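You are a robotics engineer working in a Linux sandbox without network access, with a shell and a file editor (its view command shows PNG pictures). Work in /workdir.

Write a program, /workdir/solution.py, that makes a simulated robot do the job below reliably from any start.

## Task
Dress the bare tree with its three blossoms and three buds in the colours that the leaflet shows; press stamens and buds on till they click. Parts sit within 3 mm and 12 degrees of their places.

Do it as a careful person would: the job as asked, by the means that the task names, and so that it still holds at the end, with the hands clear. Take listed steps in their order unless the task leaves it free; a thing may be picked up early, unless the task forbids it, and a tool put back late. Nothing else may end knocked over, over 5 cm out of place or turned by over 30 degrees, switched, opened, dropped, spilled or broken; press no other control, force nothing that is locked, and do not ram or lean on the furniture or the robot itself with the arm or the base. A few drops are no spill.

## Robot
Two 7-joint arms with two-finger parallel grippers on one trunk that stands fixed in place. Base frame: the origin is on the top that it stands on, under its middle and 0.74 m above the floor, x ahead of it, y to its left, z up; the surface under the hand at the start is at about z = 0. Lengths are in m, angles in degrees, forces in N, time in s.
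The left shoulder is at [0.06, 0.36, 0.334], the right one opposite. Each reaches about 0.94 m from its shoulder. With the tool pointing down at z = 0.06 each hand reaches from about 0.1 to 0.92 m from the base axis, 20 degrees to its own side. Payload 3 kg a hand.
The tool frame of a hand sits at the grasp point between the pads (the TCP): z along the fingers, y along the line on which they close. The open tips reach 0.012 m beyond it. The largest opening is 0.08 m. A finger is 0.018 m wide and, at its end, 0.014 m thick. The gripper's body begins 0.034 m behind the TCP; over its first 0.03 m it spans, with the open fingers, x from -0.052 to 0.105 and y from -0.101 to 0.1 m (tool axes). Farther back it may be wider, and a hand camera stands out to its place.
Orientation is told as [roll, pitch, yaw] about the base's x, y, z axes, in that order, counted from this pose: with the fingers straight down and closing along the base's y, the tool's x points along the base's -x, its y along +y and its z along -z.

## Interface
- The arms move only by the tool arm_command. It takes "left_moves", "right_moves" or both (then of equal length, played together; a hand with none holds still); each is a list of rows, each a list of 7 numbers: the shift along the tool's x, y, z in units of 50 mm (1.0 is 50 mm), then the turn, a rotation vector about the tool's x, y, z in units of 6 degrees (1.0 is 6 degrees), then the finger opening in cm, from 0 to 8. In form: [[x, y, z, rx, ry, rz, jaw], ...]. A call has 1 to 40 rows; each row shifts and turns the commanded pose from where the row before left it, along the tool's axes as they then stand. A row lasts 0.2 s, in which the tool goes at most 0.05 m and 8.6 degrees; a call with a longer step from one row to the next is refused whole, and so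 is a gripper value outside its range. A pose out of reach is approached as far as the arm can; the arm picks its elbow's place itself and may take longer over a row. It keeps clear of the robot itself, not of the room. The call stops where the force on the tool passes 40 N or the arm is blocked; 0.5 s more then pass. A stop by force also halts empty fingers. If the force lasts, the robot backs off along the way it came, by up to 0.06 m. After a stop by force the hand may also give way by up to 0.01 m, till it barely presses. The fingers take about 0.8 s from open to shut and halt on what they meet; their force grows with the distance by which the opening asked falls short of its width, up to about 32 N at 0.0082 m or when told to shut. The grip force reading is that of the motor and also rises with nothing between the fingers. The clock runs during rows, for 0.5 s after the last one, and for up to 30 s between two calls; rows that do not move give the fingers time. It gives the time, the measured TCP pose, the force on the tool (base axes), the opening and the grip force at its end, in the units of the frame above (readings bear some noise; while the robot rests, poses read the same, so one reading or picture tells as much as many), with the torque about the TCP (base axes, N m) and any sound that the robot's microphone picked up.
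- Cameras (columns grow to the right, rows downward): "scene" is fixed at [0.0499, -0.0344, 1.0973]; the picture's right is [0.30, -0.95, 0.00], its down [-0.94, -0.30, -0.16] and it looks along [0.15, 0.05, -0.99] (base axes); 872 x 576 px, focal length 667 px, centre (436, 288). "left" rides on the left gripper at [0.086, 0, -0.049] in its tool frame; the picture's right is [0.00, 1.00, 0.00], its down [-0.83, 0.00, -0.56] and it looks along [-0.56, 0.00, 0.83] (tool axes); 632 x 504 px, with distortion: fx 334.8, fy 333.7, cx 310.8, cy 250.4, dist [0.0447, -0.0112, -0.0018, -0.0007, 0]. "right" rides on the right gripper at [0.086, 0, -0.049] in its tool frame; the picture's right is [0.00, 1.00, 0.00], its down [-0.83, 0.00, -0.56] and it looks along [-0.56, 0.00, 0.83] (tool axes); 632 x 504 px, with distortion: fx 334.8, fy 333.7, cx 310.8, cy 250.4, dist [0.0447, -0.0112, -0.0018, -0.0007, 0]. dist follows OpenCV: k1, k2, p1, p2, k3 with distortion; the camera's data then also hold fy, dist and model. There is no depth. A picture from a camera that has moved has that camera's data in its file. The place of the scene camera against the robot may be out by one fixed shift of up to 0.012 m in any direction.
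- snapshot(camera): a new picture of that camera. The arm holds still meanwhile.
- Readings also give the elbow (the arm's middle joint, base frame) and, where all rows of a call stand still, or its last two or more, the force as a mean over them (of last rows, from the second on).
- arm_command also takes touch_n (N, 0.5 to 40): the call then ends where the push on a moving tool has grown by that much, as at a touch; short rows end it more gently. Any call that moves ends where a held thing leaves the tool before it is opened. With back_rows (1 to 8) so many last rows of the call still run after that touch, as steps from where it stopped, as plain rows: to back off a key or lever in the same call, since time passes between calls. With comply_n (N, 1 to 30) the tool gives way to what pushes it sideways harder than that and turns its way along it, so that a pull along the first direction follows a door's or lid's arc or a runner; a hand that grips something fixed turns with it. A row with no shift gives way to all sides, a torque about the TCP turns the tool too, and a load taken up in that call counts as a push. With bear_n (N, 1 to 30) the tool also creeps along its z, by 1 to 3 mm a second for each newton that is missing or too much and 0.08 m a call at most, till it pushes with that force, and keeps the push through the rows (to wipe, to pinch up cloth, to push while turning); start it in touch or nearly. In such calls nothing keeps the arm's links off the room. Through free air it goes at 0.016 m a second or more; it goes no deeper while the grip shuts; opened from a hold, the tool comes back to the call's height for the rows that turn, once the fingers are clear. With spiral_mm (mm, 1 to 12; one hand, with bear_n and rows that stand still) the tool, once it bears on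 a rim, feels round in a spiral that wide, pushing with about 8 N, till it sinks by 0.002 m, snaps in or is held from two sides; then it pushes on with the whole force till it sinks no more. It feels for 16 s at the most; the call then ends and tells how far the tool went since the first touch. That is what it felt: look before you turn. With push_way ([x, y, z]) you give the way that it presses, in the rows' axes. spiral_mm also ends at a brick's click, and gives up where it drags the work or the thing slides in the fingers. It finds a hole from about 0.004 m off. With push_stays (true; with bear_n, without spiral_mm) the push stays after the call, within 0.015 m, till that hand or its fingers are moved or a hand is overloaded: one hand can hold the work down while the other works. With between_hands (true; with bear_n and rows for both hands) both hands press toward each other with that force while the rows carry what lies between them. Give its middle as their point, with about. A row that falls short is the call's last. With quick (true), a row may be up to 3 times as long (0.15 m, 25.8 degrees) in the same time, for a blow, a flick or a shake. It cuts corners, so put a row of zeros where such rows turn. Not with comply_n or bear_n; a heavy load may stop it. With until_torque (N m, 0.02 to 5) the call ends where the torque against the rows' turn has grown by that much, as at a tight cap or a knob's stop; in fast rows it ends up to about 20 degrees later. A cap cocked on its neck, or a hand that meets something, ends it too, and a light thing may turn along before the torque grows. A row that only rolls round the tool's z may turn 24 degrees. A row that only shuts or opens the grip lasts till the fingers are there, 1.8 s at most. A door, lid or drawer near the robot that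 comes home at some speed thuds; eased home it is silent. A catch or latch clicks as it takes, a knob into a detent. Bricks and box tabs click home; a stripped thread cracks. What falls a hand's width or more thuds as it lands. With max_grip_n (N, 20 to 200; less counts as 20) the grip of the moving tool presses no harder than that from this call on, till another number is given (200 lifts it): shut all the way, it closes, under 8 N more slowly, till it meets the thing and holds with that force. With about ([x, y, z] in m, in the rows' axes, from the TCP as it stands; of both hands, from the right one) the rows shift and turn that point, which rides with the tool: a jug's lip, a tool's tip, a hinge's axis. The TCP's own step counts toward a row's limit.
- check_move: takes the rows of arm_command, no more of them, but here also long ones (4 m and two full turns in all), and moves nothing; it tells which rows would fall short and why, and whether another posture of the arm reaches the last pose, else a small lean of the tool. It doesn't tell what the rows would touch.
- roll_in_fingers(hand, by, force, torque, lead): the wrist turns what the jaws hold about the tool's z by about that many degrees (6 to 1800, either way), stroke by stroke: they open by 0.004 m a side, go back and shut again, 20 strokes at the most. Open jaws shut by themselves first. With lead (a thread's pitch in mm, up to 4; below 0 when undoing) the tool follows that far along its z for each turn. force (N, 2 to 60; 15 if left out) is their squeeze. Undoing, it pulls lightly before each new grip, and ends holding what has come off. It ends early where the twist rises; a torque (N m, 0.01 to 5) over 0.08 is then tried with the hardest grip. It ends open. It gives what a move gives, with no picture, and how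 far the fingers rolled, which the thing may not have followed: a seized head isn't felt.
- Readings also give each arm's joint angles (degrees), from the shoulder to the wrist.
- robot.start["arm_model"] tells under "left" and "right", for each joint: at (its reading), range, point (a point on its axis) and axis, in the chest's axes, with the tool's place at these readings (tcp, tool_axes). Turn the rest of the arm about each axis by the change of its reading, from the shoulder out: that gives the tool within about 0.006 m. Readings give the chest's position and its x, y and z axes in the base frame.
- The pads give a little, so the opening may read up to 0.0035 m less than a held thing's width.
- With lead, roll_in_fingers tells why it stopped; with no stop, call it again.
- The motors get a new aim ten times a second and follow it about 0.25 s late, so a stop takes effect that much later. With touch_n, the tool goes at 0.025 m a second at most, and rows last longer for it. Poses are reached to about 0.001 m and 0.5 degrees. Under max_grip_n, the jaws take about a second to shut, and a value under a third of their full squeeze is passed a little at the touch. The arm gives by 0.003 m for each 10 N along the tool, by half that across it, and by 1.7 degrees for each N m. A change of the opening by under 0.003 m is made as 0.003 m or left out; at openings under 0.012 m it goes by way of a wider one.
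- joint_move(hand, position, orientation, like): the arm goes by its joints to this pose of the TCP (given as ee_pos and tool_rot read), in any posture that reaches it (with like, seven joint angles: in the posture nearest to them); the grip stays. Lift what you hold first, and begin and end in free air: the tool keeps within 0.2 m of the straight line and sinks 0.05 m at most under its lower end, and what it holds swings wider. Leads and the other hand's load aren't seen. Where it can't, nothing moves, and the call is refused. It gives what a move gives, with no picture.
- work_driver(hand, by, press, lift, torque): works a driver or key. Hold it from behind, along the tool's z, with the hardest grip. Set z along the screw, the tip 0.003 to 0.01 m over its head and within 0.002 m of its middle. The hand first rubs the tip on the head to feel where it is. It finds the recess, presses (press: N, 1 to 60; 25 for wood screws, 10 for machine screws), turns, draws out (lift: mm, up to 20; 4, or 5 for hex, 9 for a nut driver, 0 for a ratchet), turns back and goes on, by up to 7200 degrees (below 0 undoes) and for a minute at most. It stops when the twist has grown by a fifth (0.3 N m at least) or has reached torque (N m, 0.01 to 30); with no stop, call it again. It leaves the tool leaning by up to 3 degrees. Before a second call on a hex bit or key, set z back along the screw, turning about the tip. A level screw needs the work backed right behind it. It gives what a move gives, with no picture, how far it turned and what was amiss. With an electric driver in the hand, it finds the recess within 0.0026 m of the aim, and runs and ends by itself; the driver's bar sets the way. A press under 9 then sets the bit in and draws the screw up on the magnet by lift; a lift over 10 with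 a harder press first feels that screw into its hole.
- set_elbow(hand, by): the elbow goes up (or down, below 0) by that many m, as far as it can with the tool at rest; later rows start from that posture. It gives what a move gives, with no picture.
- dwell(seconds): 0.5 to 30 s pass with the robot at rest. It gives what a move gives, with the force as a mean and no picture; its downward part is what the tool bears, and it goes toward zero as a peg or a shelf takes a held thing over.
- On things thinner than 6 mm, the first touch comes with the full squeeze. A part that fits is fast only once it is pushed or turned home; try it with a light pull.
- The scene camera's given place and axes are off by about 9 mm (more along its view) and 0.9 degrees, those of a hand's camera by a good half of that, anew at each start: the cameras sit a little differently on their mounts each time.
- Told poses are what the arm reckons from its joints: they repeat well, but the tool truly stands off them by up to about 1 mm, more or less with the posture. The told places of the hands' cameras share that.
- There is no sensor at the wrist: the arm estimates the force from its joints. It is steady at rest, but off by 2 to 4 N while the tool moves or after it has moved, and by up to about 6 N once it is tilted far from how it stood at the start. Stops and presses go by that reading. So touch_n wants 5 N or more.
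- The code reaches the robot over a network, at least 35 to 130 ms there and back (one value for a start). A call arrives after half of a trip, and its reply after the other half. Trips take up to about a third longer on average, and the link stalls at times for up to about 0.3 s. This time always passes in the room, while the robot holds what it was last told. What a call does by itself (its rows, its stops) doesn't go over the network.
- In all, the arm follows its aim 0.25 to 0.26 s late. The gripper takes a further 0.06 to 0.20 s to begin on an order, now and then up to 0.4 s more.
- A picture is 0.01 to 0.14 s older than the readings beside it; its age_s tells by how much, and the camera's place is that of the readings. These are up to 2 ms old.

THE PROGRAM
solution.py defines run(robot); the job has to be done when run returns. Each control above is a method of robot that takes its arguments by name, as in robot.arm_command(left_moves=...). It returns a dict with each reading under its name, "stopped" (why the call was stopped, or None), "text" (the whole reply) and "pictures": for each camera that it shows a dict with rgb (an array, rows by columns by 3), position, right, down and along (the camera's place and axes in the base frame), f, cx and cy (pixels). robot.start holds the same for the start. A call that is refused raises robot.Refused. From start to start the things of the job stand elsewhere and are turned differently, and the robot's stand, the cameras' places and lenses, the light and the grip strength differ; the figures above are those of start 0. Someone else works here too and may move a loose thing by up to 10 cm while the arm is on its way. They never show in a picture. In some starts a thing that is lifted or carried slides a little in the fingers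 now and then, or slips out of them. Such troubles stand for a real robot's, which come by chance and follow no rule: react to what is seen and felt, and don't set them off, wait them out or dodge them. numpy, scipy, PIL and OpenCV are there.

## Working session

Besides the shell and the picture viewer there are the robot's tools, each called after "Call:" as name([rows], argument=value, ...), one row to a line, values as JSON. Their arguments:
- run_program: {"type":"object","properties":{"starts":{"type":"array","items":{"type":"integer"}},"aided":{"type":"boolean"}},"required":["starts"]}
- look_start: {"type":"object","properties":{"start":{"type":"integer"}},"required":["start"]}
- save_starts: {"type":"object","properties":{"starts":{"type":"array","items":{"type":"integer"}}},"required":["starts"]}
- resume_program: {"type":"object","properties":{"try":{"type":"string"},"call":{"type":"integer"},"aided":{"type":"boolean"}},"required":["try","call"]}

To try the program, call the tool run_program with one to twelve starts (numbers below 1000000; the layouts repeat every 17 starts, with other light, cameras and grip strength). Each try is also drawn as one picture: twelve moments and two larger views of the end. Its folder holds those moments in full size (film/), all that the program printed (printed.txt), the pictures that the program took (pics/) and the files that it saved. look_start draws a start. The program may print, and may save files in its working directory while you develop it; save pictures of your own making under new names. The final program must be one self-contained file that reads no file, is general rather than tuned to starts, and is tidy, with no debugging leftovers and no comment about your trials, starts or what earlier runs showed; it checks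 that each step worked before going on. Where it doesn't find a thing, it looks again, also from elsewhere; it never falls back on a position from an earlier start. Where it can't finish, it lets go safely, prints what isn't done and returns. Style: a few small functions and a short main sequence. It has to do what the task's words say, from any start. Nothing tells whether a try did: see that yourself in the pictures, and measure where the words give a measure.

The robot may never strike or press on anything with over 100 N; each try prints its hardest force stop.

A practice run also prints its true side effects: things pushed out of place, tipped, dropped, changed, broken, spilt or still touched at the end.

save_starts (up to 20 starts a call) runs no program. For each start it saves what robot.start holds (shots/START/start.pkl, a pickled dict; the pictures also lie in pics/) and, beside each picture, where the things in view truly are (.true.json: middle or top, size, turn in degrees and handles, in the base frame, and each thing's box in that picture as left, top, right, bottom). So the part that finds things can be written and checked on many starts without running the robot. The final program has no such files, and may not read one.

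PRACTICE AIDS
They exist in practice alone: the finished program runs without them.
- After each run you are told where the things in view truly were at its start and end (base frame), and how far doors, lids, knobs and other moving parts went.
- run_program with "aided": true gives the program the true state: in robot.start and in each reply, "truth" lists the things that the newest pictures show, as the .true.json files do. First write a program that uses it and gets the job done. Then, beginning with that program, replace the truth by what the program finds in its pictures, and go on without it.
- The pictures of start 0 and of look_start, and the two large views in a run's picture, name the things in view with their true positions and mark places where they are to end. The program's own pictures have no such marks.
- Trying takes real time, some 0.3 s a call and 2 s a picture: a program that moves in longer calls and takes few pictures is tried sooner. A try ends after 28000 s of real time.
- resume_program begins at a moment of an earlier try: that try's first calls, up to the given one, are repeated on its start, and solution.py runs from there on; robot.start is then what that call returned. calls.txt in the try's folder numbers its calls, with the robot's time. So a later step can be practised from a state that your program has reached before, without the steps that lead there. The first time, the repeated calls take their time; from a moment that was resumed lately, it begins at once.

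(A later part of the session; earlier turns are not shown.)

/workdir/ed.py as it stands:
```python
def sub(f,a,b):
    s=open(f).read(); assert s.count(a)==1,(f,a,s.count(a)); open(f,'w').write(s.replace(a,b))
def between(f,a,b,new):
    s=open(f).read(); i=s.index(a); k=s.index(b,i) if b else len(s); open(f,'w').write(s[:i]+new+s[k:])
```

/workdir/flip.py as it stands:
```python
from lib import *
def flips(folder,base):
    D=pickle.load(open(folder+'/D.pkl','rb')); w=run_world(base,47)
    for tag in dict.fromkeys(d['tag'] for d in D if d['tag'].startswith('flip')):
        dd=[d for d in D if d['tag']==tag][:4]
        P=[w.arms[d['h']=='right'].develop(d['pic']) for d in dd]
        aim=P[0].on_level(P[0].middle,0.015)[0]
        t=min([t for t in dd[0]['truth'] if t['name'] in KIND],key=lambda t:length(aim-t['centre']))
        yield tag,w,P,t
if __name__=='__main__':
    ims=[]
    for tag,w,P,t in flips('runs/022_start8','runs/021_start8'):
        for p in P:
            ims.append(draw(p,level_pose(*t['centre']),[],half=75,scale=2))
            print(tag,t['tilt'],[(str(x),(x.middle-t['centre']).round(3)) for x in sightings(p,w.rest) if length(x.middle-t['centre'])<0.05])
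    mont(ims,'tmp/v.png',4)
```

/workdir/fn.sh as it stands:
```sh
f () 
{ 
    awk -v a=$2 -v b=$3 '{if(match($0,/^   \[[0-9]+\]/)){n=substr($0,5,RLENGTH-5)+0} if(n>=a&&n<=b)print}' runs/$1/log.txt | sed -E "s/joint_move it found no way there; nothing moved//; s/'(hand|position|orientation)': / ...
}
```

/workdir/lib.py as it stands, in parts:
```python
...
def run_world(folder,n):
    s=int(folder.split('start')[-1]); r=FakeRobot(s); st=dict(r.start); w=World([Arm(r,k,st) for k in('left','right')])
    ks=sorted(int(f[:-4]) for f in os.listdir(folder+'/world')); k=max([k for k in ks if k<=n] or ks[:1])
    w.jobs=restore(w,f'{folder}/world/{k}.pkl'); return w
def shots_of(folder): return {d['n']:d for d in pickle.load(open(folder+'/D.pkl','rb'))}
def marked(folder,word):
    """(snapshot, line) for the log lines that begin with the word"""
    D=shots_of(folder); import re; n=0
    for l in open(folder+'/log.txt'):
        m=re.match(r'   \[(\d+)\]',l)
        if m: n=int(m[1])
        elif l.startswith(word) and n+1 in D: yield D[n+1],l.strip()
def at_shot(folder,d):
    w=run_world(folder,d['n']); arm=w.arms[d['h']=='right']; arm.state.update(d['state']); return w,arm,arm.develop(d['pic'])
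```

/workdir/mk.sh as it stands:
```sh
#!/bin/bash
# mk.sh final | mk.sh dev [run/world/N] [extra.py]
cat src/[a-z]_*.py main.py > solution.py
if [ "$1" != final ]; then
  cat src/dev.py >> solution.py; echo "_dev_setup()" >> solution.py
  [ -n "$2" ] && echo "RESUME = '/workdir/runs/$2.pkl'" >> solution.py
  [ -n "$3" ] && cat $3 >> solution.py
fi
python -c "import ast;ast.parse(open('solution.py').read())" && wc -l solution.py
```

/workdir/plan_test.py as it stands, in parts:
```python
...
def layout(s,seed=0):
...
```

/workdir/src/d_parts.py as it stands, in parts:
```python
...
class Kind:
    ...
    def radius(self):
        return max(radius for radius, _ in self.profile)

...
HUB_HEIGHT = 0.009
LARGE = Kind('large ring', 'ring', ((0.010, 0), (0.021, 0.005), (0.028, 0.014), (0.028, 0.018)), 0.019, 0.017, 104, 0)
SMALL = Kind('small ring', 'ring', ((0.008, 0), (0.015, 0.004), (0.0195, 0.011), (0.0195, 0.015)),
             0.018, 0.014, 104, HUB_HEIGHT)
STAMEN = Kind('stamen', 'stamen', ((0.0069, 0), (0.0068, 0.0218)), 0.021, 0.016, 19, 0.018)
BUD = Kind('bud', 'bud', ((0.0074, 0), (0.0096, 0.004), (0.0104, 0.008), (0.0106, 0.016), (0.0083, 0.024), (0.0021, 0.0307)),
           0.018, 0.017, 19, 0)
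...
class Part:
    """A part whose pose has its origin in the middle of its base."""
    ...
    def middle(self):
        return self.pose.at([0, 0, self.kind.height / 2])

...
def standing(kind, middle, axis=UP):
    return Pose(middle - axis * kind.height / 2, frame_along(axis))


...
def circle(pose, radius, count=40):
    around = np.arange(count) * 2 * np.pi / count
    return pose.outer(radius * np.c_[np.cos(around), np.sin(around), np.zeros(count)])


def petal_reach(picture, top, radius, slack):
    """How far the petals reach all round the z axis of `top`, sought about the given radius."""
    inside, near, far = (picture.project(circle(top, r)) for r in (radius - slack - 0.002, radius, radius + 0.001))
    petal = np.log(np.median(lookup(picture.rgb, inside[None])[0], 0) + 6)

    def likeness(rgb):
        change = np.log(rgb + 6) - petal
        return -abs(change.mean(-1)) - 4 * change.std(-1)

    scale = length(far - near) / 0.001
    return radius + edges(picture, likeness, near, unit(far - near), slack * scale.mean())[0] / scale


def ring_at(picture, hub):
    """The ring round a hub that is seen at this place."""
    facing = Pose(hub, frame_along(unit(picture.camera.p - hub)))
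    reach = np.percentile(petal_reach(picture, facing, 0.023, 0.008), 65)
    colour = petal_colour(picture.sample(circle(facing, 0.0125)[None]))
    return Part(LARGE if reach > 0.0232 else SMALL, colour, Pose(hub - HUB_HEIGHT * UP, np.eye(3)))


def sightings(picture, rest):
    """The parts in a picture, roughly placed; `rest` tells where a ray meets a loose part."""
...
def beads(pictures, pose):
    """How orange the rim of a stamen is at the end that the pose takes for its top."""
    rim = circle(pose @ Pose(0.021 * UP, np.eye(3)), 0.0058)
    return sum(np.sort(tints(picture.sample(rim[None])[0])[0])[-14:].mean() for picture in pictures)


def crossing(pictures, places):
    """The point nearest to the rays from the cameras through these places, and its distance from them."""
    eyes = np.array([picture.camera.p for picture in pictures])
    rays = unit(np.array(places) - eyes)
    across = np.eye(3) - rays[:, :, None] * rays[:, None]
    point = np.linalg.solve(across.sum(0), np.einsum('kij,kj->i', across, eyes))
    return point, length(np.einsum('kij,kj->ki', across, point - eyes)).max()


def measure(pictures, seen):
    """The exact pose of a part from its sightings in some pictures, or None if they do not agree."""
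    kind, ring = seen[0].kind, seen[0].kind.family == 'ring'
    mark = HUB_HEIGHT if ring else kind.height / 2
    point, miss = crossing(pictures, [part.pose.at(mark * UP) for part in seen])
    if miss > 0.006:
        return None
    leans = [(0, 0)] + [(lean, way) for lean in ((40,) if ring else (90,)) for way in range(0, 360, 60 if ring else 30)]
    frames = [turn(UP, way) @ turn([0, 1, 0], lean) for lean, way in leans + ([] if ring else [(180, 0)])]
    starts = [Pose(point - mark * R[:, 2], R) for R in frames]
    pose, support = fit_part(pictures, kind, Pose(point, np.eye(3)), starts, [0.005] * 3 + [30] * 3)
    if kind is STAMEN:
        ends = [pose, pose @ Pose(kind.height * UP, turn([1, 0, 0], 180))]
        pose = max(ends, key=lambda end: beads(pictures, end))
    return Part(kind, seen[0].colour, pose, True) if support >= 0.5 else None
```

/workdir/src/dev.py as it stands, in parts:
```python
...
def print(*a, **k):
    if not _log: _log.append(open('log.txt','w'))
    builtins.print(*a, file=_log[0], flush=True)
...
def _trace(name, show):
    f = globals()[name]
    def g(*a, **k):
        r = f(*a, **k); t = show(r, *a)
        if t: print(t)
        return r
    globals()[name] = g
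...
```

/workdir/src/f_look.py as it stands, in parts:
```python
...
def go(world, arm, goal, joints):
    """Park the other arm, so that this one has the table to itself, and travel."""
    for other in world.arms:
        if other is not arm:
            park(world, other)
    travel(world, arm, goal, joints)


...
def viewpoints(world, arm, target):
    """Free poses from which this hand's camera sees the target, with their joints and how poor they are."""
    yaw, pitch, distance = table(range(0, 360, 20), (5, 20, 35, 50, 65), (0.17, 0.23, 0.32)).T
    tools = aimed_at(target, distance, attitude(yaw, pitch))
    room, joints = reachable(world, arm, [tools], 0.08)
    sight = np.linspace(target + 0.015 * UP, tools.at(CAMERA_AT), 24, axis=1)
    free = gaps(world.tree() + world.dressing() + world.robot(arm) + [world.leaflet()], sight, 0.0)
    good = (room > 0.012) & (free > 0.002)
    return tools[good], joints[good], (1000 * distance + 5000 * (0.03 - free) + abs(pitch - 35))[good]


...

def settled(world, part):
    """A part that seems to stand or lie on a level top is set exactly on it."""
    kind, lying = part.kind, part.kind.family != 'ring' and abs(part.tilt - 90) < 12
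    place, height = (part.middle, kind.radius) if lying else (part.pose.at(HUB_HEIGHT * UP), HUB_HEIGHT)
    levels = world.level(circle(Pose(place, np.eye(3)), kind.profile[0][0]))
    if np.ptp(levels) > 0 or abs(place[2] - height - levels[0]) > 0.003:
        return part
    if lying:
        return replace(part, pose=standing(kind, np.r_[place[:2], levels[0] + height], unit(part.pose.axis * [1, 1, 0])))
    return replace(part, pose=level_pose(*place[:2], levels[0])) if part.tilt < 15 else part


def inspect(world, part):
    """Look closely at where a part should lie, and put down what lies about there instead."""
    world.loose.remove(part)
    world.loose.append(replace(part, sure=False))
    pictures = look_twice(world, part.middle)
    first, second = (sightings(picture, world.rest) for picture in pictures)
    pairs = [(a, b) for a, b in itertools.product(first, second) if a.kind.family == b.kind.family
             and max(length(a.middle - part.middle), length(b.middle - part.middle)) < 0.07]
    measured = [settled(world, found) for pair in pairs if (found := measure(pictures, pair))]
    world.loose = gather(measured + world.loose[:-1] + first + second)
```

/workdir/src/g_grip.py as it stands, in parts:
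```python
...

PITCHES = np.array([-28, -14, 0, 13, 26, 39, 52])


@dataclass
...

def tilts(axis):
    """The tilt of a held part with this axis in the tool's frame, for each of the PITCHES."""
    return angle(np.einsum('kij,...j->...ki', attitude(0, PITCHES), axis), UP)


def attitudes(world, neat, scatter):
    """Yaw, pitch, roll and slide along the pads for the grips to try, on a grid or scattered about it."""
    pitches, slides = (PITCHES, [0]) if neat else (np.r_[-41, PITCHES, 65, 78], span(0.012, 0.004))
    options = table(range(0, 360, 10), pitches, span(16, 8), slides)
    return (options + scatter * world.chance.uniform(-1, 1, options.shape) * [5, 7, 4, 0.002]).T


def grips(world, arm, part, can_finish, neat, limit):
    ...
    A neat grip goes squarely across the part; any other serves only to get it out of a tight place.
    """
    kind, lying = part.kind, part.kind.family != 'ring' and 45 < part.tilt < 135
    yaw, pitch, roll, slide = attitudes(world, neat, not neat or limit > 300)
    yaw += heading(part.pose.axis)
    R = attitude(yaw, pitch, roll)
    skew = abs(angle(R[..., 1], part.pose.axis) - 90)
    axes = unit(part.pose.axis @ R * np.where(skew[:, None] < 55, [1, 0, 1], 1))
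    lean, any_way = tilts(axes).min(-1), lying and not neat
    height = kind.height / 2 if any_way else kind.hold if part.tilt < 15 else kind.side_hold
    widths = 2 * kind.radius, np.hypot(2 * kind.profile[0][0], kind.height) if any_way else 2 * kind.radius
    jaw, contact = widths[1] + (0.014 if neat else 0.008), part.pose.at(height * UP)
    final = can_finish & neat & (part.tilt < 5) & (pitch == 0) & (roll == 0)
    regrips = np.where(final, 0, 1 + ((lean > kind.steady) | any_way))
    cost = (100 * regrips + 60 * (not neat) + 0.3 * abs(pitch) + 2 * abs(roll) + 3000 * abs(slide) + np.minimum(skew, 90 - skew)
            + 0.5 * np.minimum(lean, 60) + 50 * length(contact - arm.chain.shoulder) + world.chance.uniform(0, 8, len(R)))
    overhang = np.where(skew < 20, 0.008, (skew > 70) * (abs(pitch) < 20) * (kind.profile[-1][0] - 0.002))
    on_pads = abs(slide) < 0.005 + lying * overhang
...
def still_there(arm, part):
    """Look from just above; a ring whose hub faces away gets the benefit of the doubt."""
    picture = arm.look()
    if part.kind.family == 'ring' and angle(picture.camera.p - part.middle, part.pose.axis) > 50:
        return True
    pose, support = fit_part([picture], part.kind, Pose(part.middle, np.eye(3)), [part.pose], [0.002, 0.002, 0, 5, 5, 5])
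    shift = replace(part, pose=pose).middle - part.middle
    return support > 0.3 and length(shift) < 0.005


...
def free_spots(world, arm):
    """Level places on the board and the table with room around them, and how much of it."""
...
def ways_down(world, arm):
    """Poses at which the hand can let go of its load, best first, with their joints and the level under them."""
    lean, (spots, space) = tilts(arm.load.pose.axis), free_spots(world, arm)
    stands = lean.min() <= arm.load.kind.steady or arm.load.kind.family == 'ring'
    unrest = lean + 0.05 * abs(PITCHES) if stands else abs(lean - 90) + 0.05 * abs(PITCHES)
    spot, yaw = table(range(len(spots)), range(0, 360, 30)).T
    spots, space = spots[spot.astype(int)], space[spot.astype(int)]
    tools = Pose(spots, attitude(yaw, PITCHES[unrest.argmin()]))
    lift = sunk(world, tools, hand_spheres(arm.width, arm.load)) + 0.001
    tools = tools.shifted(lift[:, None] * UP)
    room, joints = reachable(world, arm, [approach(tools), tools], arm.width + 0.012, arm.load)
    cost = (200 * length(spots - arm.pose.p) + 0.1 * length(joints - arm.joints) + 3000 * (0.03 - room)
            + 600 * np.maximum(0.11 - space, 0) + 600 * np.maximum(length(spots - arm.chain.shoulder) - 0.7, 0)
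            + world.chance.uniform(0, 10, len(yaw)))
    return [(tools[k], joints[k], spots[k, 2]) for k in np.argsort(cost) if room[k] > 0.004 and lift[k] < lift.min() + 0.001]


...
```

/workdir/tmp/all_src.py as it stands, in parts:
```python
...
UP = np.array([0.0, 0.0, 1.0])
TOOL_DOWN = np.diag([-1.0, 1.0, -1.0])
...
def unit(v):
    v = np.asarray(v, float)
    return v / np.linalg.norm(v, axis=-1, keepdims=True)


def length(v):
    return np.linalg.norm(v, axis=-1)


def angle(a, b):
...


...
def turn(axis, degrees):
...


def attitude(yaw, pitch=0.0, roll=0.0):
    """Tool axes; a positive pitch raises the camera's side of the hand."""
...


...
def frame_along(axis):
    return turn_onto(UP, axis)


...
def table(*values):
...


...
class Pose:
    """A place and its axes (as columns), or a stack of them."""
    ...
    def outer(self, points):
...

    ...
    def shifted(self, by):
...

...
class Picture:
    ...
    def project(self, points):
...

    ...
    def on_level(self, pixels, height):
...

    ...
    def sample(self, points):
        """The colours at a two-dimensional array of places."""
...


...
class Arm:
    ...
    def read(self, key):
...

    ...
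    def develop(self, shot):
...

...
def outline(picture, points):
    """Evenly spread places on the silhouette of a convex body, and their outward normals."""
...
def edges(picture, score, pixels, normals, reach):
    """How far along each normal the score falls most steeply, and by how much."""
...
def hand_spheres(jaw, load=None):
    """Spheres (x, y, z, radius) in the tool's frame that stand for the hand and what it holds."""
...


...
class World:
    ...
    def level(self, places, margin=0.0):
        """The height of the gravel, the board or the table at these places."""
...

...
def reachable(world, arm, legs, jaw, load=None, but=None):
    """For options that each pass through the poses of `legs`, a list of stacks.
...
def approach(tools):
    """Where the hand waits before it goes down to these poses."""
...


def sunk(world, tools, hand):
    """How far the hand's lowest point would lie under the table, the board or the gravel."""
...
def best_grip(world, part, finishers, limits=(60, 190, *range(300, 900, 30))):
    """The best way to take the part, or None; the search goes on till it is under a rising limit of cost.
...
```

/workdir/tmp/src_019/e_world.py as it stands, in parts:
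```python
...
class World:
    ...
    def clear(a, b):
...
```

View /workdir/tmp/v.png

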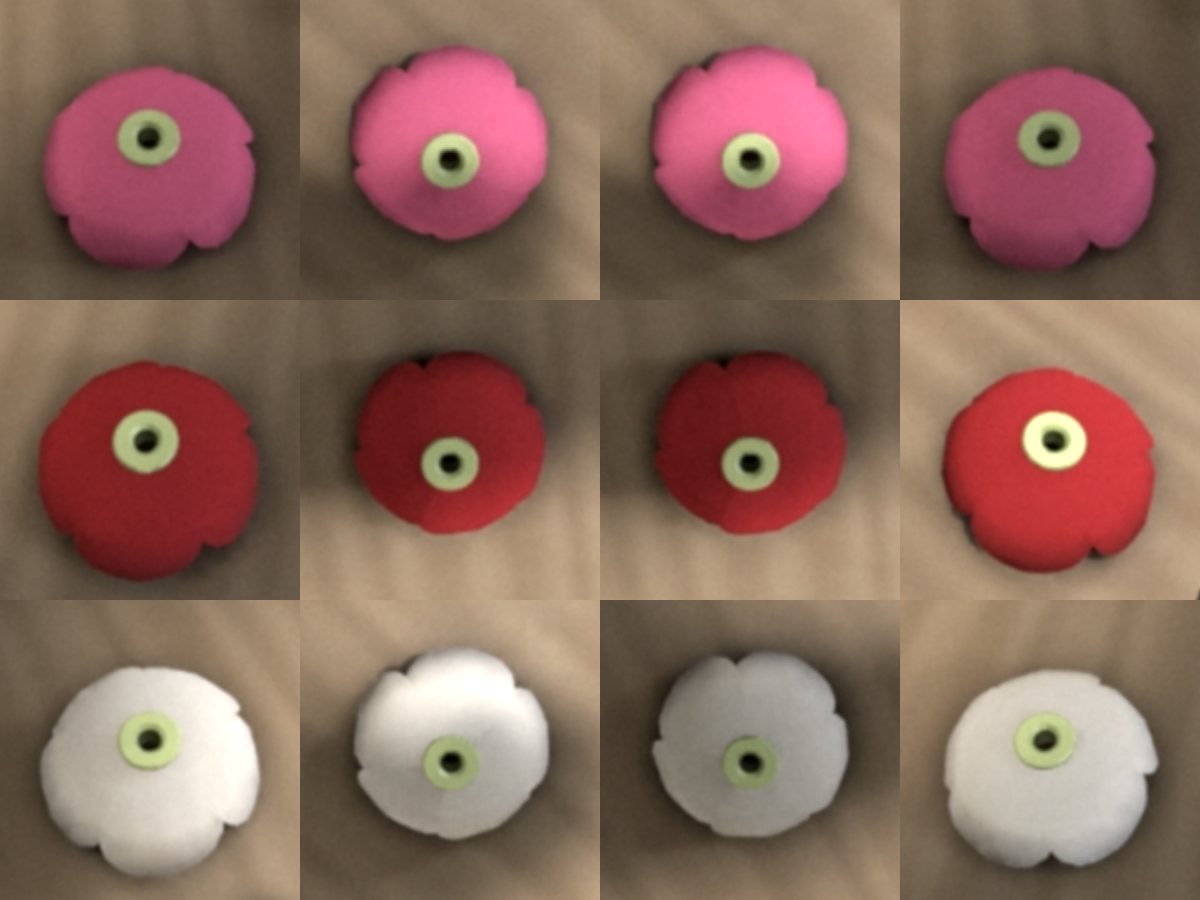

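```bash
cd /workdir && export OMP_NUM_THREADS=1; python - <<'E'
from ed import *
f='src/d_parts.py'
between(f,'def petal_reach','def ring_at','''def likeness_to(picture, places):
    """A score that is highest for the colour that the picture shows at these places."""
    colour = np.log(np.median(picture.sample(places[None])[0], 0) + 6)

    def likeness(rgb):
        change = np.log(rgb + 6) - colour
        return -abs(change.mean(-1)) - 4 * change.std(-1)

    return likeness


def petal_reach(picture, top, radius, slack):
    """How far the petals reach all round the z axis of `top`, sought about the given radius."""
    near, far = (picture.project(circle(top, r)) for r in (radius, radius + 0.001))
    scale, likeness = length(far - near) / 0.001, likeness_to(picture, circle(top, radius - slack - 0.002))
    return radius + edges(picture, likeness, near, unit(far - near), slack * scale.mean())[0] / scale


''')
sub(f,'''def crossing(''','''def petals(pictures, kind, pose):
    """How closely the outline of a ring at this pose follows the edge of the petals; naught at best."""
    misses = []
    for picture in pictures:
        points, normals = outline(picture, pose.outer(kind.body))
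        likeness = likeness_to(picture, circle(pose @ Pose(0.005 * UP, np.eye(3)), 0.013))
        misses.append(abs(edges(picture, likeness, picture.project(points), normals, 10)[0]).mean())
    return -np.mean(misses)


def crossing(''')
sub(f,'''    if kind is STAMEN:
        ends = [pose, pose @ Pose(kind.height * UP, turn([1, 0, 0], 180))]
        pose = max(ends, key=lambda end: beads(pictures, end))
''','''    ends = [pose, pose @ Pose((HUB_HEIGHT if ring else kind.height) * UP, turn([1, 0, 0], 180))]
    if kind is not BUD:
        pose = max(ends, key=lambda end: petals(pictures, kind, end) if ring else beads(pictures, end))
''')
E
cat > flip2.py <<'E'
from flip import *
import lib,re
G=lib.__dict__; pet=G['petals']; log=[]
def spy(*a): r=pet(*a); log.append(round(-r,1)); return r
G['petals']=spy
def test(tag,w,P,t):
    S=[min([x for x in sightings(p,w.rest) if x.kind.family=='ring'],key=lambda x:length(x.middle-t['centre']),default=None) for p in P]
    if None in S or max(length(x.middle-t['centre']) for x in S)>0.03: return
    log.clear(); m=measure(P,S)
    print(tag[:22],t['tilt'],m and round(m.tilt),log,m and ((m.middle-t['centre'])*1000).round(1),'' if m and abs(m.tilt-t['tilt'])<25 else 'BAD')
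for tag,w,P,t in flips('runs/022_start8','runs/021_start8'):
    test(tag,w,P[:2],t); test(tag,w,P[2:],t)
for folder in sorted(glob.glob('runs/02[01]*')):
    if not os.path.exists(folder+'/world'): continue
    D=pickle.load(open(folder+'/D.pkl','rb')); w=run_world(folder,0); n=0; ns=[]
    for l in open(folder+'/log.txt'):
        m=re.match(r'   \[(\d+)\]',l)
        if m: n=int(m[1])
        elif re.match('measure .* ring',l): ns.append(n+1)
    for n in dict.fromkeys(ns):
        i=[d['n'] for d in D].index(n); dd=D[i-1:i+1]; P=[w.arms[d['h']=='right'].develop(d['pic']) for d in dd]
        aim=P[0].on_level(P[0].middle,0.015)[0]
        t=min([t for t in dd[0]['truth'] if 'ring' in t['name']],key=lambda t:length(aim-t['centre']),default=None)
        if t: test(folder[5:]+' '+t['name'],w,P,t)
E
python flip2.py | paste - - | cut -c1-200
```

```text
flip pink large ring o 180 171 [np.float64(5.8), np.float64(3.6)] [-0.7  0.3 -1.3] 	flip pink large ring o 180 174 [np.float64(5.4), np.float64(2.4)] [ 0.6  0.8 -1.8] 
flip red large ring on 180 180 [np.float64(6.3), np.float64(1.2)] [ 0.4  0.7 -1.2] 	flip red large ring on 180 178 [np.float64(6.2), np.float64(1.6)] [ 0.5  0.8 -1.5] 
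flip white large ring  180 176 [np.float64(5.3), np.float64(1.9)] [ 0.8  0.6 -0.4] 	flip white large ring  180 174 [np.float64(5.6), np.float64(2.3)] [ 1.   1.  -0.6] 
020_start0 large petal 31 32 [np.float64(2.3), np.float64(7.1)] [ 0.3 -0.5 -0.6] 	020_start0 large petal 0 2 [np.float64(2.3), np.float64(6.0)] [ 0.6 -0.5 -1.2] 
020_start0 large petal 0 2 [np.float64(2.2), np.float64(5.7)] [-0.1  0.1  0.5] 	020_start0 large petal 0 2 [np.float64(2.1), np.float64(5.7)] [ 0.1 -0.4 -0.4] 
020_start0 small petal 0 1 [np.float64(1.5), np.float64(5.0)] [-0.2 -0.3 -0.4] 	020_start0 small petal 0 2 [np.float64(2.3), np.float64(6.3)] [ 0.1 -0.  -0.8] 
020_start0 small petal 0 1 [np.float64(1.7), np.float64(5.3)] [ 0.1 -0.2 -1.4] 	020_start0 small petal 0 3 [np.float64(1.9), np.float64(6.3)] [-0.1 -0.4 -1.3] 
020_start0 small petal 0 0 [np.float64(1.6), np.float64(6.2)] [-0.1 -0.6 -0.9] 	020_start4 large petal 0 4 [np.float64(2.2), np.float64(5.5)] [-0.  -0.5 -0.8] 
020_start4 large petal 0 3 [np.float64(2.5), np.float64(5.5)] [-0.3 -0.5  0. ] 	020_start4 large petal 32 31 [np.float64(3.2), np.float64(5.5)] [-0.4 -0.  -0.3] 
020_start4 large petal 0 3 [np.float64(2.7), np.float64(6.2)] [-0.7 -0.5 -0.2] 	020_start4 small petal 36 32 [np.float64(3.0), np.float64(5.7)] [-0.3  0.2 -0.8] 
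020_start4 small petal 0 3 [np.float64(2.5), np.float64(5.3)] [-0.5 -1.1 -1. ] 	020_start4 small petal 37 38 [np.float64(1.9), np.float64(5.7)] [-0.2 -0.6 -1.4] 
020_start4 small petal 0 1 [np.float64(1.7), np.float64(6.0)] [-0.3 -1.1 -2.2] 	020_start4 small petal 0 2 [np.float64(2.0), np.float64(5.1)] [ 0.  -0.4 -0.5] 
020_start5 large petal 0 1 [np.float64(2.1), np.float64(5.6)] [ 0.5 -0.5 -1. ] 	020_start5 large petal 0 3 [np.float64(2.3), np.float64(5.6)] [ 0.1 -0.8 -0.6] 
020_start5 large petal 0 1 [np.float64(2.2), np.float64(5.4)] [ 0.3 -0.4 -1.1] 	020_start5 large petal 0 3 [np.float64(2.1), np.float64(5.7)] [-0.6 -0.8  1. ] 
020_start5 large petal 0 1 [np.float64(2.0), np.float64(5.6)] [-0.9 -0.   0.3] 	020_start5 small petal 0 2 [np.float64(3.2), np.float64(6.1)] [-0.6 -0.3 -0.4] 
020_start5 small petal 0 1 [np.float64(2.3), np.float64(5.5)] [-0.4 -0.5 -1.4] 	020_start5 small petal 0 2 [np.float64(2.3), np.float64(5.7)] [ 0.3 -0.5 -1.4] 
020_start7 large petal 0 3 [np.float64(2.2), np.float64(5.8)] [-0.1 -0.4 -0.7] 	020_start7 large petal 0 2 [np.float64(2.4), np.float64(6.3)] [-0.2 -0.3 -1.1] 
020_start7 large petal 0 0 [np.float64(3.0), np.float64(4.8)] [-0.3 -0.   0.5] 	020_start7 large petal 0 1 [np.float64(2.8), np.float64(5.5)] [-0.2 -0.4 -0.4] 
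020_start7 small petal 0 0 [np.float64(3.2), np.float64(5.9)] [-0.3  0.3 -1. ] 	020_start7 small petal 0 1 [np.float64(2.7), np.float64(4.8)] [-0.5 -0.3 -0.9] 
020_start7 small petal 0 2 [np.float64(1.7), np.float64(5.9)] [-0.5 -0.1 -1.3] 	020_start7 small petal 0 1 [np.float64(1.6), np.float64(6.4)] [-0.6  0.2 -1.6] 
020_start7 small petal 0 0 [np.float64(2.2), np.float64(4.7)] [-0.1  0.  -0.4] 	020_start7 small petal 0 1 [np.float64(1.6), np.float64(5.3)] [-0.2 -0.7 -0.9] 
021_start10 large peta 0 6 [np.float64(2.8), np.float64(6.0)] [ 1.   0.5 -0.7] 	021_start10 large peta 0 1 [np.float64(2.6), np.float64(5.6)] [-0.2  0.4 -0.2] 
021_start10 large peta 0 2 [np.float64(3.1), np.float64(6.0)] [0.9 0.6 0.2] 	021_start10 large peta 0 3 [np.float64(2.8), np.float64(6.0)] [ 0.  -0.4  0. ] 
021_start10 small peta 0 14 [np.float64(3.1), np.float64(4.1)] [ 0.5 -0.6  0.4] 	021_start10 small peta 0 1 [np.float64(2.5), np.float64(5.0)] [ 0.4 -0.  -0.6] 
021_start10 small peta 0 2 [np.float64(2.0), np.float64(6.3)] [ 0.4 -0.2 -0.9] 	021_start10 small peta 0 3 [np.float64(1.8), np.float64(6.1)] [ 0.7 -0.1 -1.2] 
021_start10 small peta 0 0 [np.float64(1.8), np.float64(5.3)] [ 0.6 -0.3 -0.5] 	021_start11 large peta 0 3 [np.float64(2.8), np.float64(5.6)] [ 0.  -0.4 -1.6] 
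021_start11 large peta 0 3 [np.float64(2.1), np.float64(6.2)] [ 0.6 -0.6 -1.1] 	021_start11 large peta 0 1 [np.float64(2.4), np.float64(5.8)] [ 0.6 -0.4 -0.7] 
021_start11 large peta 0 3 [np.float64(2.2), np.float64(5.6)] [ 0.9  0.2 -1.1] 	021_start11 large peta 0 1 [np.float64(1.7), np.float64(5.1)] [ 0.5 -0.4 -0.6] 
021_start11 large peta 0 2 [np.float64(2.7), np.float64(5.1)] [ 0.9  0.3 -0.7] 	021_start11 small peta 0 0 [np.float64(3.3), np.float64(7.1)] [ 0.7  0.2 -0.6] 
021_start11 small peta 0 3 [np.float64(2.8), np.float64(6.0)] [ 0.3  0.3 -1. ] 	021_start11 small peta 0 1 [np.float64(2.0), np.float64(5.2)] [ 0.6  0.1 -0.9] 
021_start8 large petal 0 2 [np.float64(2.2), np.float64(5.8)] [ 0.3  0.4 -0.8] 	021_start8 large petal 0 4 [np.float64(2.0), np.float64(6.4)] [-0.4  0.6 -1.5] 
021_start8 large petal 0 3 [np.float64(2.3), np.float64(6.0)] [ 0.   0.1 -1.4] 	021_start8 large petal 0 3 [np.float64(2.1), np.float64(5.9)] [ 0.2  0.5 -1.8] 
021_start8 large petal 0 1 [np.float64(2.8), np.float64(6.3)] [ 0.9 -0.7 -0.1] 	021_start8 small petal 0 3 [np.float64(2.5), np.float64(5.2)] [ 0.1 -0.  -1.2] 
021_start8 small petal 0 2 [np.float64(1.6), np.float64(5.8)] [ 0.8  1.  -0.3] 	021_start8 small petal 0 2 [np.float64(1.7), np.float64(6.6)] [-0.2 -0.1 -1. ] 
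021_start8 small petal 0 2 [np.float64(2.0), np.float64(5.6)] [ 0.6  0.5 -2.1] 	021_start8 small petal 0 1 [np.float64(1.5), np.float64(6.1)] [ 1.2  0.5 -0.9] 
021_start8 small petal 0 2 [np.float64(1.7), np.float64(5.8)] [ 0.4  0.4 -1. ] 	021_start9 large petal 0 4 [np.float64(2.1), np.float64(5.4)] [0.2 0.8 0.5] 
021_start9 large petal 0 0 [np.float64(2.3), np.float64(5.3)] [-0.   0.4 -0.5] 	021_start9 large petal 0 12 [np.float64(3.4), np.float64(5.5)] [-0.6 -0.   1. ] 
021_start9 small petal 40 142 [np.float64(6.0), np.float64(5.8)] [-0.5 -4.1 -6.5] BAD	021_start9 small petal 40 41 [np.float64(2.7), np.float64(5.3)] [-0.8  0.5 -0.1] 
021_start9 small petal 0 1 [np.float64(1.6), np.float64(5.8)] [-0.7  0.7 -0.7] 	021_start9 small petal 27 27 [np.float64(2.2), np.float64(5.8)] [ 0.6  0.3 -1.1] 
021_start9 small petal 0 2 [np.float64(1.7), np.float64(6.1)] [ 0.1  0.3 -0.8] 	021_start9 small petal 0 1 [np.float64(2.1), np.float64(6.1)] [-0.3  0.9 -0.4] 
```

```bash
cd /workdir && export OMP_NUM_THREADS=1; python - <<'E'
from ed import *
f='src/d_parts.py'
between(f,'def petals(','def crossing','''def misfit(pictures, ring):
    """By how many pixels the outline of the ring misses the edge of the petals."""
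    misses = []
    for picture in pictures:
        points, normals = outline(picture, ring.pose.outer(ring.kind.body))
        likeness = likeness_to(picture, circle(ring.pose @ Pose(0.005 * UP, np.eye(3)), 0.013))
        misses.append(abs(edges(picture, likeness, picture.project(points), normals, 10)[0]).mean())
    return np.mean(misses)


''')
between(f,'    ends = [pose, pose @',None,'''    if support < 0.5:
        return None
    ends = [pose, pose @ Pose((HUB_HEIGHT if ring else kind.height) * UP, turn([1, 0, 0], 180))]
    if ring:
        best = min((Part(size, seen[0].colour, end, True) for size in (LARGE, SMALL) for end in ends),
                   key=lambda part: misfit(pictures, part))
        return best if misfit(pictures, best) < 4.5 else None
    return Part(kind, seen[0].colour, max(ends, key=lambda end: beads(pictures, end)) if kind is STAMEN else pose, True)


''')
s=open('flip2.py').read().replace("'petals'","'misfit'").replace('round(-r,1)','round(float(r),1)').replace("abs(m.tilt-t['tilt'])<25","abs(m.tilt-t['tilt'])<25 and m.kind is KIND[t['name']]").replace("log,m and","np.sort(log[:4])[:2],m and")
open('flip2.py','w').write(s)
E
python flip2.py > tmp/f2.txt; grep BAD tmp/f2.txt; python - <<'E'
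import re,numpy as np
v=np.array([re.search(r'\[([^\]]*)\]',l)[1].split() for l in open('/workdir/tmp/f2.txt')],float); print(np.sort(v[:,0])[-8:],np.sort(v[:,1]-v[:,0])[:8],len(v))
E
```

```text
[3.1 3.1 3.2 3.2 3.2 3.3 3.4 3.6] [1.  1.6 1.6 1.8 1.8 2.  2.1 2.1] 80
```

```bash
cd /workdir && export OMP_NUM_THREADS=1; python - <<'E'
from ed import *
f='src/f_look.py'
between(f,'def settled(','def inspect','''def settled(world, part):
    """A part that seems to stand, lie or stand on its head on a level top is set exactly on it."""
    kind, quarters = part.kind, round(part.tilt / 90)
    axis, height = (unit(part.pose.axis * [1, 1, 0]), kind.radius) if quarters == 1 else ((1 - quarters) * UP, kind.height / 2)
    levels = world.level(circle(Pose(part.middle, np.eye(3)), kind.profile[0][0]))
    if angle(axis, part.pose.axis) > 15 or np.ptp(levels) > 0 or abs(part.middle[2] - height - levels[0]) > 0.003:
        return part
    return replace(part, pose=standing(kind, np.r_[part.middle[:2], levels[0] + height], axis))


''')
f='src/d_parts.py'
sub(f,'0.019, 0.017, 104, 0)','0.019, 0.017, 95, 0)')
sub(f,'0.018, 0.014, 104, HUB_HEIGHT)','0.018, 0.014, 95, HUB_HEIGHT)')
f='src/g_grip.py'
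sub(f,'''PITCHES = np.array([-28, -14, 0, 13, 26, 39, 52])
''','''PITCHES = np.array([-28, -14, 0, 13, 26, 39, 52])
STEEP_PITCHES = np.r_[PITCHES, 65, 78]
''')
between(f,'def tilts(','def attitudes','''def release_pitches(kind):
    return STEEP_PITCHES if kind.family == 'ring' else PITCHES


def tilts(kind, axis):
    """The tilt of a held part with this axis in the tool's frame, for each pitch at which it may be let go."""
    return angle(np.einsum('kij,...j->...ki', attitude(0, release_pitches(kind)), axis), UP)


def grip_height(part):
    """Where along its axis the pads are to meet the part."""
    if part.kind.family == 'ring' and part.tilt > 135:
        return part.kind.height - 0.005
    return part.kind.hold if part.tilt < 15 else part.kind.side_hold


''')
sub(f,'np.r_[-41, PITCHES, 65, 78]','np.r_[-41, STEEP_PITCHES]')
sub(f,'tilts(axes).min(-1)','tilts(kind, axes).min(-1)')
sub(f,'kind.height / 2 if any_way else kind.hold if part.tilt < 15 else kind.side_hold','kind.height / 2 if any_way else grip_height(part)')
between(f,'    lean, (spots, space) = tilts','    spot, yaw = table','''    kind, (spots, space) = arm.load.kind, free_spots(world, arm)
    lean, pitches = tilts(kind, arm.load.pose.axis), release_pitches(kind)
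    stands = lean.min() <= kind.steady or kind.family == 'ring'
    pitch = pitches[np.argmin(abs(lean - (0 if stands else 90)) + 0.05 * abs(pitches))]
''')
sub(f,'attitude(yaw, PITCHES[unrest.argmin()])','attitude(yaw, pitch)')
sub(f,'''    if part.kind.family == 'ring' and angle(picture.camera.p - part.middle, part.pose.axis) > 50:
        return True
''','''    if part.kind.family == 'ring' and angle(picture.camera.p - part.middle, part.pose.axis) > 50:
        return misfit([picture], part) < 7
''')
sub(f,'''"""Look from just above; a ring whose hub faces away gets the benefit of the doubt."""''','''"""Look from just above; a ring whose hub faces away is told by its petals."""''')
E
cat > tmp/x.py <<'E'

_set_up2 = set_up
def set_up(world):
    jobs = _set_up2(world); world.upset = True; return jobs
_trace('misfit', lambda r, P, part: f'misfit {r:.1f}' if len(P) == 1 else None)
E
bash mk.sh dev 021_start8/world/47 tmp/x.py; tail -3 runs/022_start8/calls.txt; python - <<'E'
from lib import *
v=[]
for folder in sorted(glob.glob('runs/02[01]*')):
    if not os.path.exists(folder+'/world'): continue
    L=open(folder+'/log.txt').read().split('\n'); D=shots_of(folder); import re; n=0; g=None
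    for l in L:
        m=re.match(r'   \[(\d+)\]',l)
        if m: n=int(m[1])
        elif l.startswith('GRIP'): g=l
        elif l.startswith('still') and 'ring' in l:
            w,arm,p=at_shot(folder,D[n+1]); a,b=[np.array(x.split(),float) for x in re.findall(r'\[([^\]]*)\]',g)]
            part=Part(LARGE if 'large' in g else SMALL,'x',Pose(a,frame_along(unit(b))),True)
            v.append((misfit([p],part),misfit([p],replace(part,pose=part.pose.shifted([0.02,0.03,0])))))
v=np.array(v); print(np.sort(v[:,0]).round(1),np.sort(v[:,1]).round(1))
E
```

```text
1798 solution.py
139 194.6 s arm_command
140 197.7 s joint_move
141 201.5 s joint_move
[1.6 1.9 1.9 2.  2.1 2.2 2.2 2.2 2.2 2.2 2.3 2.3 2.3 2.3 2.3 2.3 2.4 2.4 2.4 2.5 2.5 2.5 2.5 2.5 2.5 2.6 2.6 2.7 2.7 2.7 2.7 2.7 2.7 2.7 2.8 2.8 2.8 2.8 2.8 2.8 2.8 2.9 2.9 2.9 2.9 2.9 2.9 2.9 3.
 3.  3.1 3.2 3.2 3.2 3.2 3.2 3.2 3.3 3.3 3.4 3.6 3.6 3.7 3.9 4.  4.1 4.1 4.1] [4.6 4.7 4.8 4.8 5.  5.  5.  5.  5.1 5.1 5.1 5.1 5.2 5.2 5.2 5.2 5.2 5.3 5.3 5.3 5.3 5.3 5.3 5.3 5.3 5.3 5.3 5.3 5.3 5.4 5.4 5.4 5.4 5.4 5.5 5.5 5.5 5.5 5.6 5.6 5.6 5.6 5.6 5.7 5.7 5.7 5.8 5.8 5.8
 5.8 5.8 5.8 5.9 5.9 5.9 5.9 5.9 5.9 5.9 6.  6.  6.1 6.1 6.2 6.3 6.4 6.5 7.1]
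```

```bash
cd /workdir && python - <<'E'
from ed import *
f='src/g_grip.py'
sub(f,'return misfit([picture], part) < 7','return True')
sub(f,'is told by its petals','gets the benefit of the doubt')
E
sed -i '/_trace/d' tmp/x.py; bash mk.sh dev 021_start8/world/47 tmp/x.py
```

```text
1797 solution.py
```

Call:
resume_program(try="022_start8", call=141, aided=true)

```text
start 8: the program ran to its end; ended at 343 s after 70 calls; force stops 0; side effects: none; picture: runs/023_start8/film.png
truly, at the start (base frame, m): large petal ring middle [0.241, 0.506, 0.009], turned -70.0 degrees; small petal ring middle [0.208, 0.393, 0.017], turned 83.0 degrees; large petal ring middle [0.271, 0.295, 0.018], turned 34.0 degrees; small petal ring middle [0.491, 0.088, 0.017], turned 65.0 degrees; large petal ring middle [0.366, 0.536, 0.009], turned 153.0 degrees; small petal ring middle [0.413, 0.315, 0.017], turned 140.0 degrees; stamen middle [0.252, -0.306, 0.016], turned 156.0 degrees; flower bud middle [0.516, -0.268, 0.01], turned 24.0 degrees; stamen middle [0.201, -0.143, 0.016], turned -140.0 degrees; flower bud middle [0.457, -0.308, 0.019], turned 14.0 degrees; stamen middle [0.444, -0.097, 0.016], turned -127.0 degrees; flower bud middle [0.424, -0.183, 0.019], turned 100.0 degrees; blossom tree leaflet middle [0.63, 0.07, 0.133], turned -90.0 degrees; bare tree middle [0.322, 0.07, 0.087], turned -90.0 degrees; grey project board middle [0.35, 0.07, 0.005], turned -90.0 degrees
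truly, at the end (base frame, m):
```

```bash
cd /workdir && . fn.sh; f 023_start8 0 90 260 | awk '!/joint (left|right)/' | head -50; tail -5 runs/023_start8/log.txt | cut -c1-300
```

```text
JOBS ['pink large ring on peg 1', 'red large ring on peg 2', 'white large ring on peg 3', 'white small ring on peg 1', 'pink small ring on peg 2', 'red small ring on peg 3', 'yellow stamen on peg 1', 'yellow stamen on peg 2', 'yellow stamen on peg 3', 'pink bu
KEPT 0
JOB pink large ring on peg 1
board [0.3499 0.0698 0.009 ] 0.65
track [-10.6  -1.8  -0.5] [-0.07  0.17 -0.16]
LOOSE pink small ring [0.49 0.09], pink large ring [0.47 0.39], white large ring [0.41 0.53], red large ring [0.23 0.53], white small ring [0.21 0.39], yellow stamen [ 0.44 -0.1 ], yellow stamen [ 0.2  -0.14], pink bud [ 0.43 -0.18], yellow stamen [ 0.25 -0.31
measure pink large ring 1.0 [0.4658 0.3954 0.0172] [0.0225 0.0001 0.9997]
measure pink large ring 1.0 None
GRIP pink large ring [0.4658 0.3954 0.009 ] [0. 0. 1.] left regrips 1 cost 126
   [25] arm_c left [0.4768, 0.4567, 0.0845] [0.3, 50.0, 80.1] w=0.07   
still there pink large ring True [-0.3 -1.   0. ] 0.94
   [29] arm_c left [0.4659, 0.3955, 0.028] [0.2, -0.2, 59.9] w=0.07   
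   [30] arm_c left [0.4658, 0.3955, 0.0281] [0.2, -0.2, 59.9] w=0.0551   
   [31] arm_c left [0.4655, 0.3957, 0.0781] [0.2, -0.2, 59.8] w=0.0551   
   [33] arm_c left [0.3999, 0.3104, 0.0355] [-0.1, 0.0, 30.0] w=0.0551   
   [34] arm_c left [0.4002, 0.3102, 0.0283] [-0.1, 0.0, 30.0] w=0.0551   
   [35] arm_c left [0.4002, 0.3102, 0.0283] [-0.1, 0.0, 30.0] w=0.0671   
   [36] arm_c left [0.3996, 0.3103, 0.0796] [-0.1, 0.0, 30.0] w=0.0671   
measure pink large ring 1.0 [0.3997 0.3099 0.0174] [ 0.0085 -0.0342  0.9994]
GRIP pink large ring [0.3997 0.3099 0.009 ] [0. 0. 1.] right regrips 0 cost 41
   [41] arm_c right [0.4004, -0.4002, 0.6199] [0.1, 0.0, -0.1] w=0.07   
still there pink large ring True [-1.   0.7  0. ] 1.0
   [46] arm_c right [0.4, 0.3093, 0.0283] [0.0, 0.0, -130.2] w=0.07   
   [47] arm_c right [0.4, 0.3093, 0.0281] [0.0, 0.0, -130.2] w=0.0549   
   [48] arm_c right [0.3997, 0.3091, 0.078] [0.0, 0.0, -130.2] w=0.0549   
track [-0.1  0.6  0.9] [-0.31 -0.27  0.03]
in fingers pink large ring was [ 0.2  0.  19.1] is [-0.6  0.1 18.5] [-0.9  0.3] 0.86
   [51] arm_c right [0.2979, 0.1624, 0.1616] [0.3, -1.0, 110.0] w=0.0549   
   [52] arm_c right [0.2975, 0.1616, 0.1322] [0.3, -1.0, 110.1] w=0.0549   
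threaded [-0.4 -1.1  0.5]
   [53] arm_c right [0.2975, 0.1616, 0.1322] [0.3, -1.0, 110.1] w=0.067   
   [54] arm_c right [0.2973, 0.1637, 0.1867] [0.3, -1.0, 110.1] w=0.067   
track [-0.1  0.6  0.8] [-0.05 -0.22 -0.02]
sits pink large ring on peg 1 True [-0.6  0.4  0. ] 0.82
RESULT pink large ring on peg 1 True
KEPT 55
JOB red large ring on peg 2
measure red large ring 0.98 [0.238  0.5297 0.0071] [ 0.0135 -0.0286 -0.9995]
GRIP red large ring [0.238  0.5297 0.018 ] [ 0. -0. -1.] left regrips 1 cost 212
   [61] arm_c left [0.2562, 0.5334, 0.0982] [-0.1, 20.0, -0.1] w=0.07   
still there red large ring True [  0.    0.  -10.9] 0.98
   [64] arm_c left [0.2381, 0.5291, 0.0156] [-0.3, -28.0, -80.0] w=0.07   
   [65] arm_c left [0.2381, 0.5292, 0.0157] [-0.3, -28.0, -80.0] w=0.0545   
   [66] arm_c left [0.2357, 0.5415, 0.0645] [-0.3, -28.0, -80.0] w=0.0545   
Trying again: there is no room to put a part down.
Trying again: there is no room to put a part down.
Trying again: there is no room to put a part down.
Trying again: there is no room to put a part down.
Trying again: there is no room to put a part down.
Trying again: there is no room to put a part down.
   [67] t=337.0 arm_c left [0.2362, 0.5432, 0.031] [-0.3, -28.0, -79.9] F[-2.2, -0.2, 22.0] w=0.0283  stopped in row 10 (left hand): the force on the tool changed by as much as was asked; the  
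   [68] t=338.6 arm_c left [0.2363, 0.5429, 0.0309] [-0.2, -27.9, -79.9] F[1.0, -1.5, 3.1] w=0.0403   
   [69] t=339.7 arm_c left [0.2349, 0.5392, 0.059] [-0.2, -27.8, -79.9] F[0.8, -1.6, 1.2] w=0.0403   
   [70] t=343.3 arm_c left [0.234, 0.5413, 0.3503] [-0.2, -27.8, -79.9] F[0.4, -0.7, 0.6] w=0.0403   
Not done: red large ring on peg 2, white large ring on peg 3, white small ring on peg 1, pink small ring on peg 2, red small ring on peg 3, yellow stamen on peg 1, yellow stamen on peg 2, yellow stamen on peg 3, pink bud on peg 4, pink bud on peg 5, pink bud on peg 6.
```

```bash
cd /workdir && export OMP_NUM_THREADS=1; . fn.sh; f 023_start8 64 67 200 | uniq -c | head -20; cat > t2.py <<'E'
from plan_test import *
r,w=layout(8,0); w.loose=[]; arm=w.arms[0]
for kind in (LARGE,SMALL):
  part=Part(kind,'x',standing(kind,np.array([0.3,0.53,kind.height/2]),-UP),True); w.loose=[part]
  g=best_grip(w,part,w.arms); print(kind.name,g.cost,g.regrips,g.tool.p,Rotation.from_matrix(g.tool.R@TOOL_DOWN).as_euler('xyz',degrees=True)); w.loose=[]
  arm.load=g.load; arm.state['left_width']=2*kind.radius
  spots,space=free_spots(w,arm)
  spot, yaw = table(range(len(spots)), range(0, 360, 30)).T; spots=spots[spot.astype(int)]
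  for pitch in (52,60,65,70,78,89):
    tools = Pose(spots, attitude(yaw, pitch))
    lift = sunk(w, tools, hand_spheres(arm.width, arm.load)) + 0.001
    tools = tools.shifted(lift[:, None] * UP)
    room, joints = reachable(w, arm, [approach(tools), tools], arm.width + 0.012, arm.load)
    low=(tools@Pose(arm.load.pose.p,arm.load.pose.R)).outer(kind.body)[...,2].min(1)-spots[:,2]
    ok=(room>0.004)
    print(pitch,angle(attitude(0,pitch)@arm.load.pose.axis,UP).round(),lift.min().round(3),ok.sum(),(ok&(lift<lift.min()+0.001)).sum(),np.sort(low[ok])[:3])
E
python t2.py
```

```text
      1    [64] arm_c left [0.2381, 0.5291, 0.0156] [-0.3, -28.0, -80.0] w=0.07   
      1    [65] arm_c left [0.2381, 0.5292, 0.0157] [-0.3, -28.0, -80.0] w=0.0545   
      1    [66] arm_c left [0.2357, 0.5415, 0.0645] [-0.3, -28.0, -80.0] w=0.0545   
     13 Trying again: there is no room to put a part down.
      1 RESULT red large ring on peg 2 False
      1 KEPT 66
      1 JOB white large ring on peg 3
     14 Trying again: there is no room to put a part down.
      1 RESULT white large ring on peg 3 False
      1 KEPT 66
      1 JOB white small ring on peg 1
     14 Trying again: there is no room to put a part down.
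      1 RESULT white small ring on peg 1 False
      1 KEPT 66
      1 JOB pink bud on peg 4
     14 Trying again: there is no room to put a part down.
      1 RESULT pink bud on peg 4 False
      1 KEPT 66
      1 JOB pink bud on peg 5
     14 Trying again: there is no room to put a part down.
large ring 212.16449026767862 1 [0.3    0.53   0.0152] [ -0. -14. -60.]
52 114.0 0.033 302 302 [0.0015 0.0015 0.0015]
60 106.0 0.033 231 231 [0.0015 0.0015 0.0015]
65 101.0 0.032 212 182 [0.0015 0.0015 0.0015]
70 96.0 0.031 186 0 [0.0033 0.0033 0.0033]
78 88.0 0.032 178 0 [0.0138 0.0138 0.0138]
89 77.0 0.043 168 0 [0.0273 0.0273 0.0273]
small ring 212.29113947384076 1 [0.3    0.53   0.0152] [ -0. -14. -40.]
52 114.0 0.026 289 289 [0.0015 0.0015 0.0015]
60 106.0 0.024 226 195 [0.0015 0.0015 0.0015]
65 101.0 0.024 212 5 [0.0015 0.0015 0.0015]
70 96.0 0.024 186 0 [0.0118 0.0118 0.0118]
78 88.0 0.032 178 0 [0.0223 0.0223 0.0223]
89 77.0 0.043 168 0 [0.0356 0.0356 0.0356]
```

```bash
cd /workdir && python - <<'E'
from ed import *
f='src/g_grip.py'
sub(f,"""    return [(tools[k], joints[k], spots[k, 2]) for k in np.argsort(cost) if room[k] > 0.004 and lift[k] < lift.min() + 0.001]
""","""    good = (room > 0.004) & (lift < np.min(lift, where=room > 0.004, initial=1) + 0.001)
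    return [(tools[k], joints[k], spots[k, 2]) for k in np.argsort(cost) if good[k]]
""")
E
bash mk.sh dev 021_start8/world/47 tmp/x.py
```

```text
1798 solution.py
```

Call:
resume_program(try="022_start8", call=141, aided=true)

```text
start 8: the program ran to its end; ended at 1001 s after 507 calls; force stops 0; side effects: none; picture: runs/024_start8/film.png
truly, at the start (base frame, m): large petal ring middle [0.241, 0.506, 0.009], turned -70.0 degrees; small petal ring middle [0.208, 0.393, 0.017], turned 83.0 degrees; large petal ring middle [0.271, 0.295, 0.018], turned 34.0 degrees; small petal ring middle [0.491, 0.088, 0.017], turned 65.0 degrees; large petal ring middle [0.366, 0.536, 0.009], turned 153.0 degrees; small petal ring middle [0.413, 0.315, 0.017], turned 140.0 degrees; stamen middle [0.252, -0.306, 0.016], turned 156.0 degrees; flower bud middle [0.516, -0.268, 0.01], turned 24.0 degrees; stamen middle [0.201, -0.143, 0.016], turned -140.0 degrees; flower bud middle [0.457, -0.308, 0.019], turned 14.0 degrees; stamen middle [0.444, -0.097, 0.016], turned -127.0 degrees; flower bud middle [0.424, -0.183, 0.019], turned 100.0 degrees; blossom tree leaflet middle [0.63, 0.07, 0.133], turned -90.0 degrees; bare tree middle [0.322, 0.07, 0.087], turned -90.0 degrees; grey project board middle [0.35, 0.07, 0.005], turned -90.0 degrees
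truly, at the end (base frame, m): large petal ring middle [0.298, 0.162, 0.122], turned -67.0 degrees; small petal ring middle [0.298, 0.162, 0.13], turned -128.0 degrees; large petal ring middle [0.284, 0.074, 0.136], turned 47.0 degrees; small petal ring middle [0.284, 0.074, 0.144], turned 56.0 degrees; large petal ring middle [0.291, -0.014, 0.116], turned -89.0 degrees; small petal ring middle [0.29, -0.014, 0.124], turned -93.0 degrees; stamen middle [0.298, 0.162, 0.142], turned -72.0 degrees; flower bud middle [0.36, 0.036, 0.171], turned 9.0 degrees; stamen middle [0.284, 0.074, 0.156], turned -33.0 degrees; flower bud middle [0.36, -0.038, 0.151], turned 15.0 degrees; stamen middle [0.29, -0.014, 0.136], turned 56.0 degrees; flower bud middle [0.364, 0.128, 0.159], turned 128.0 degrees
```

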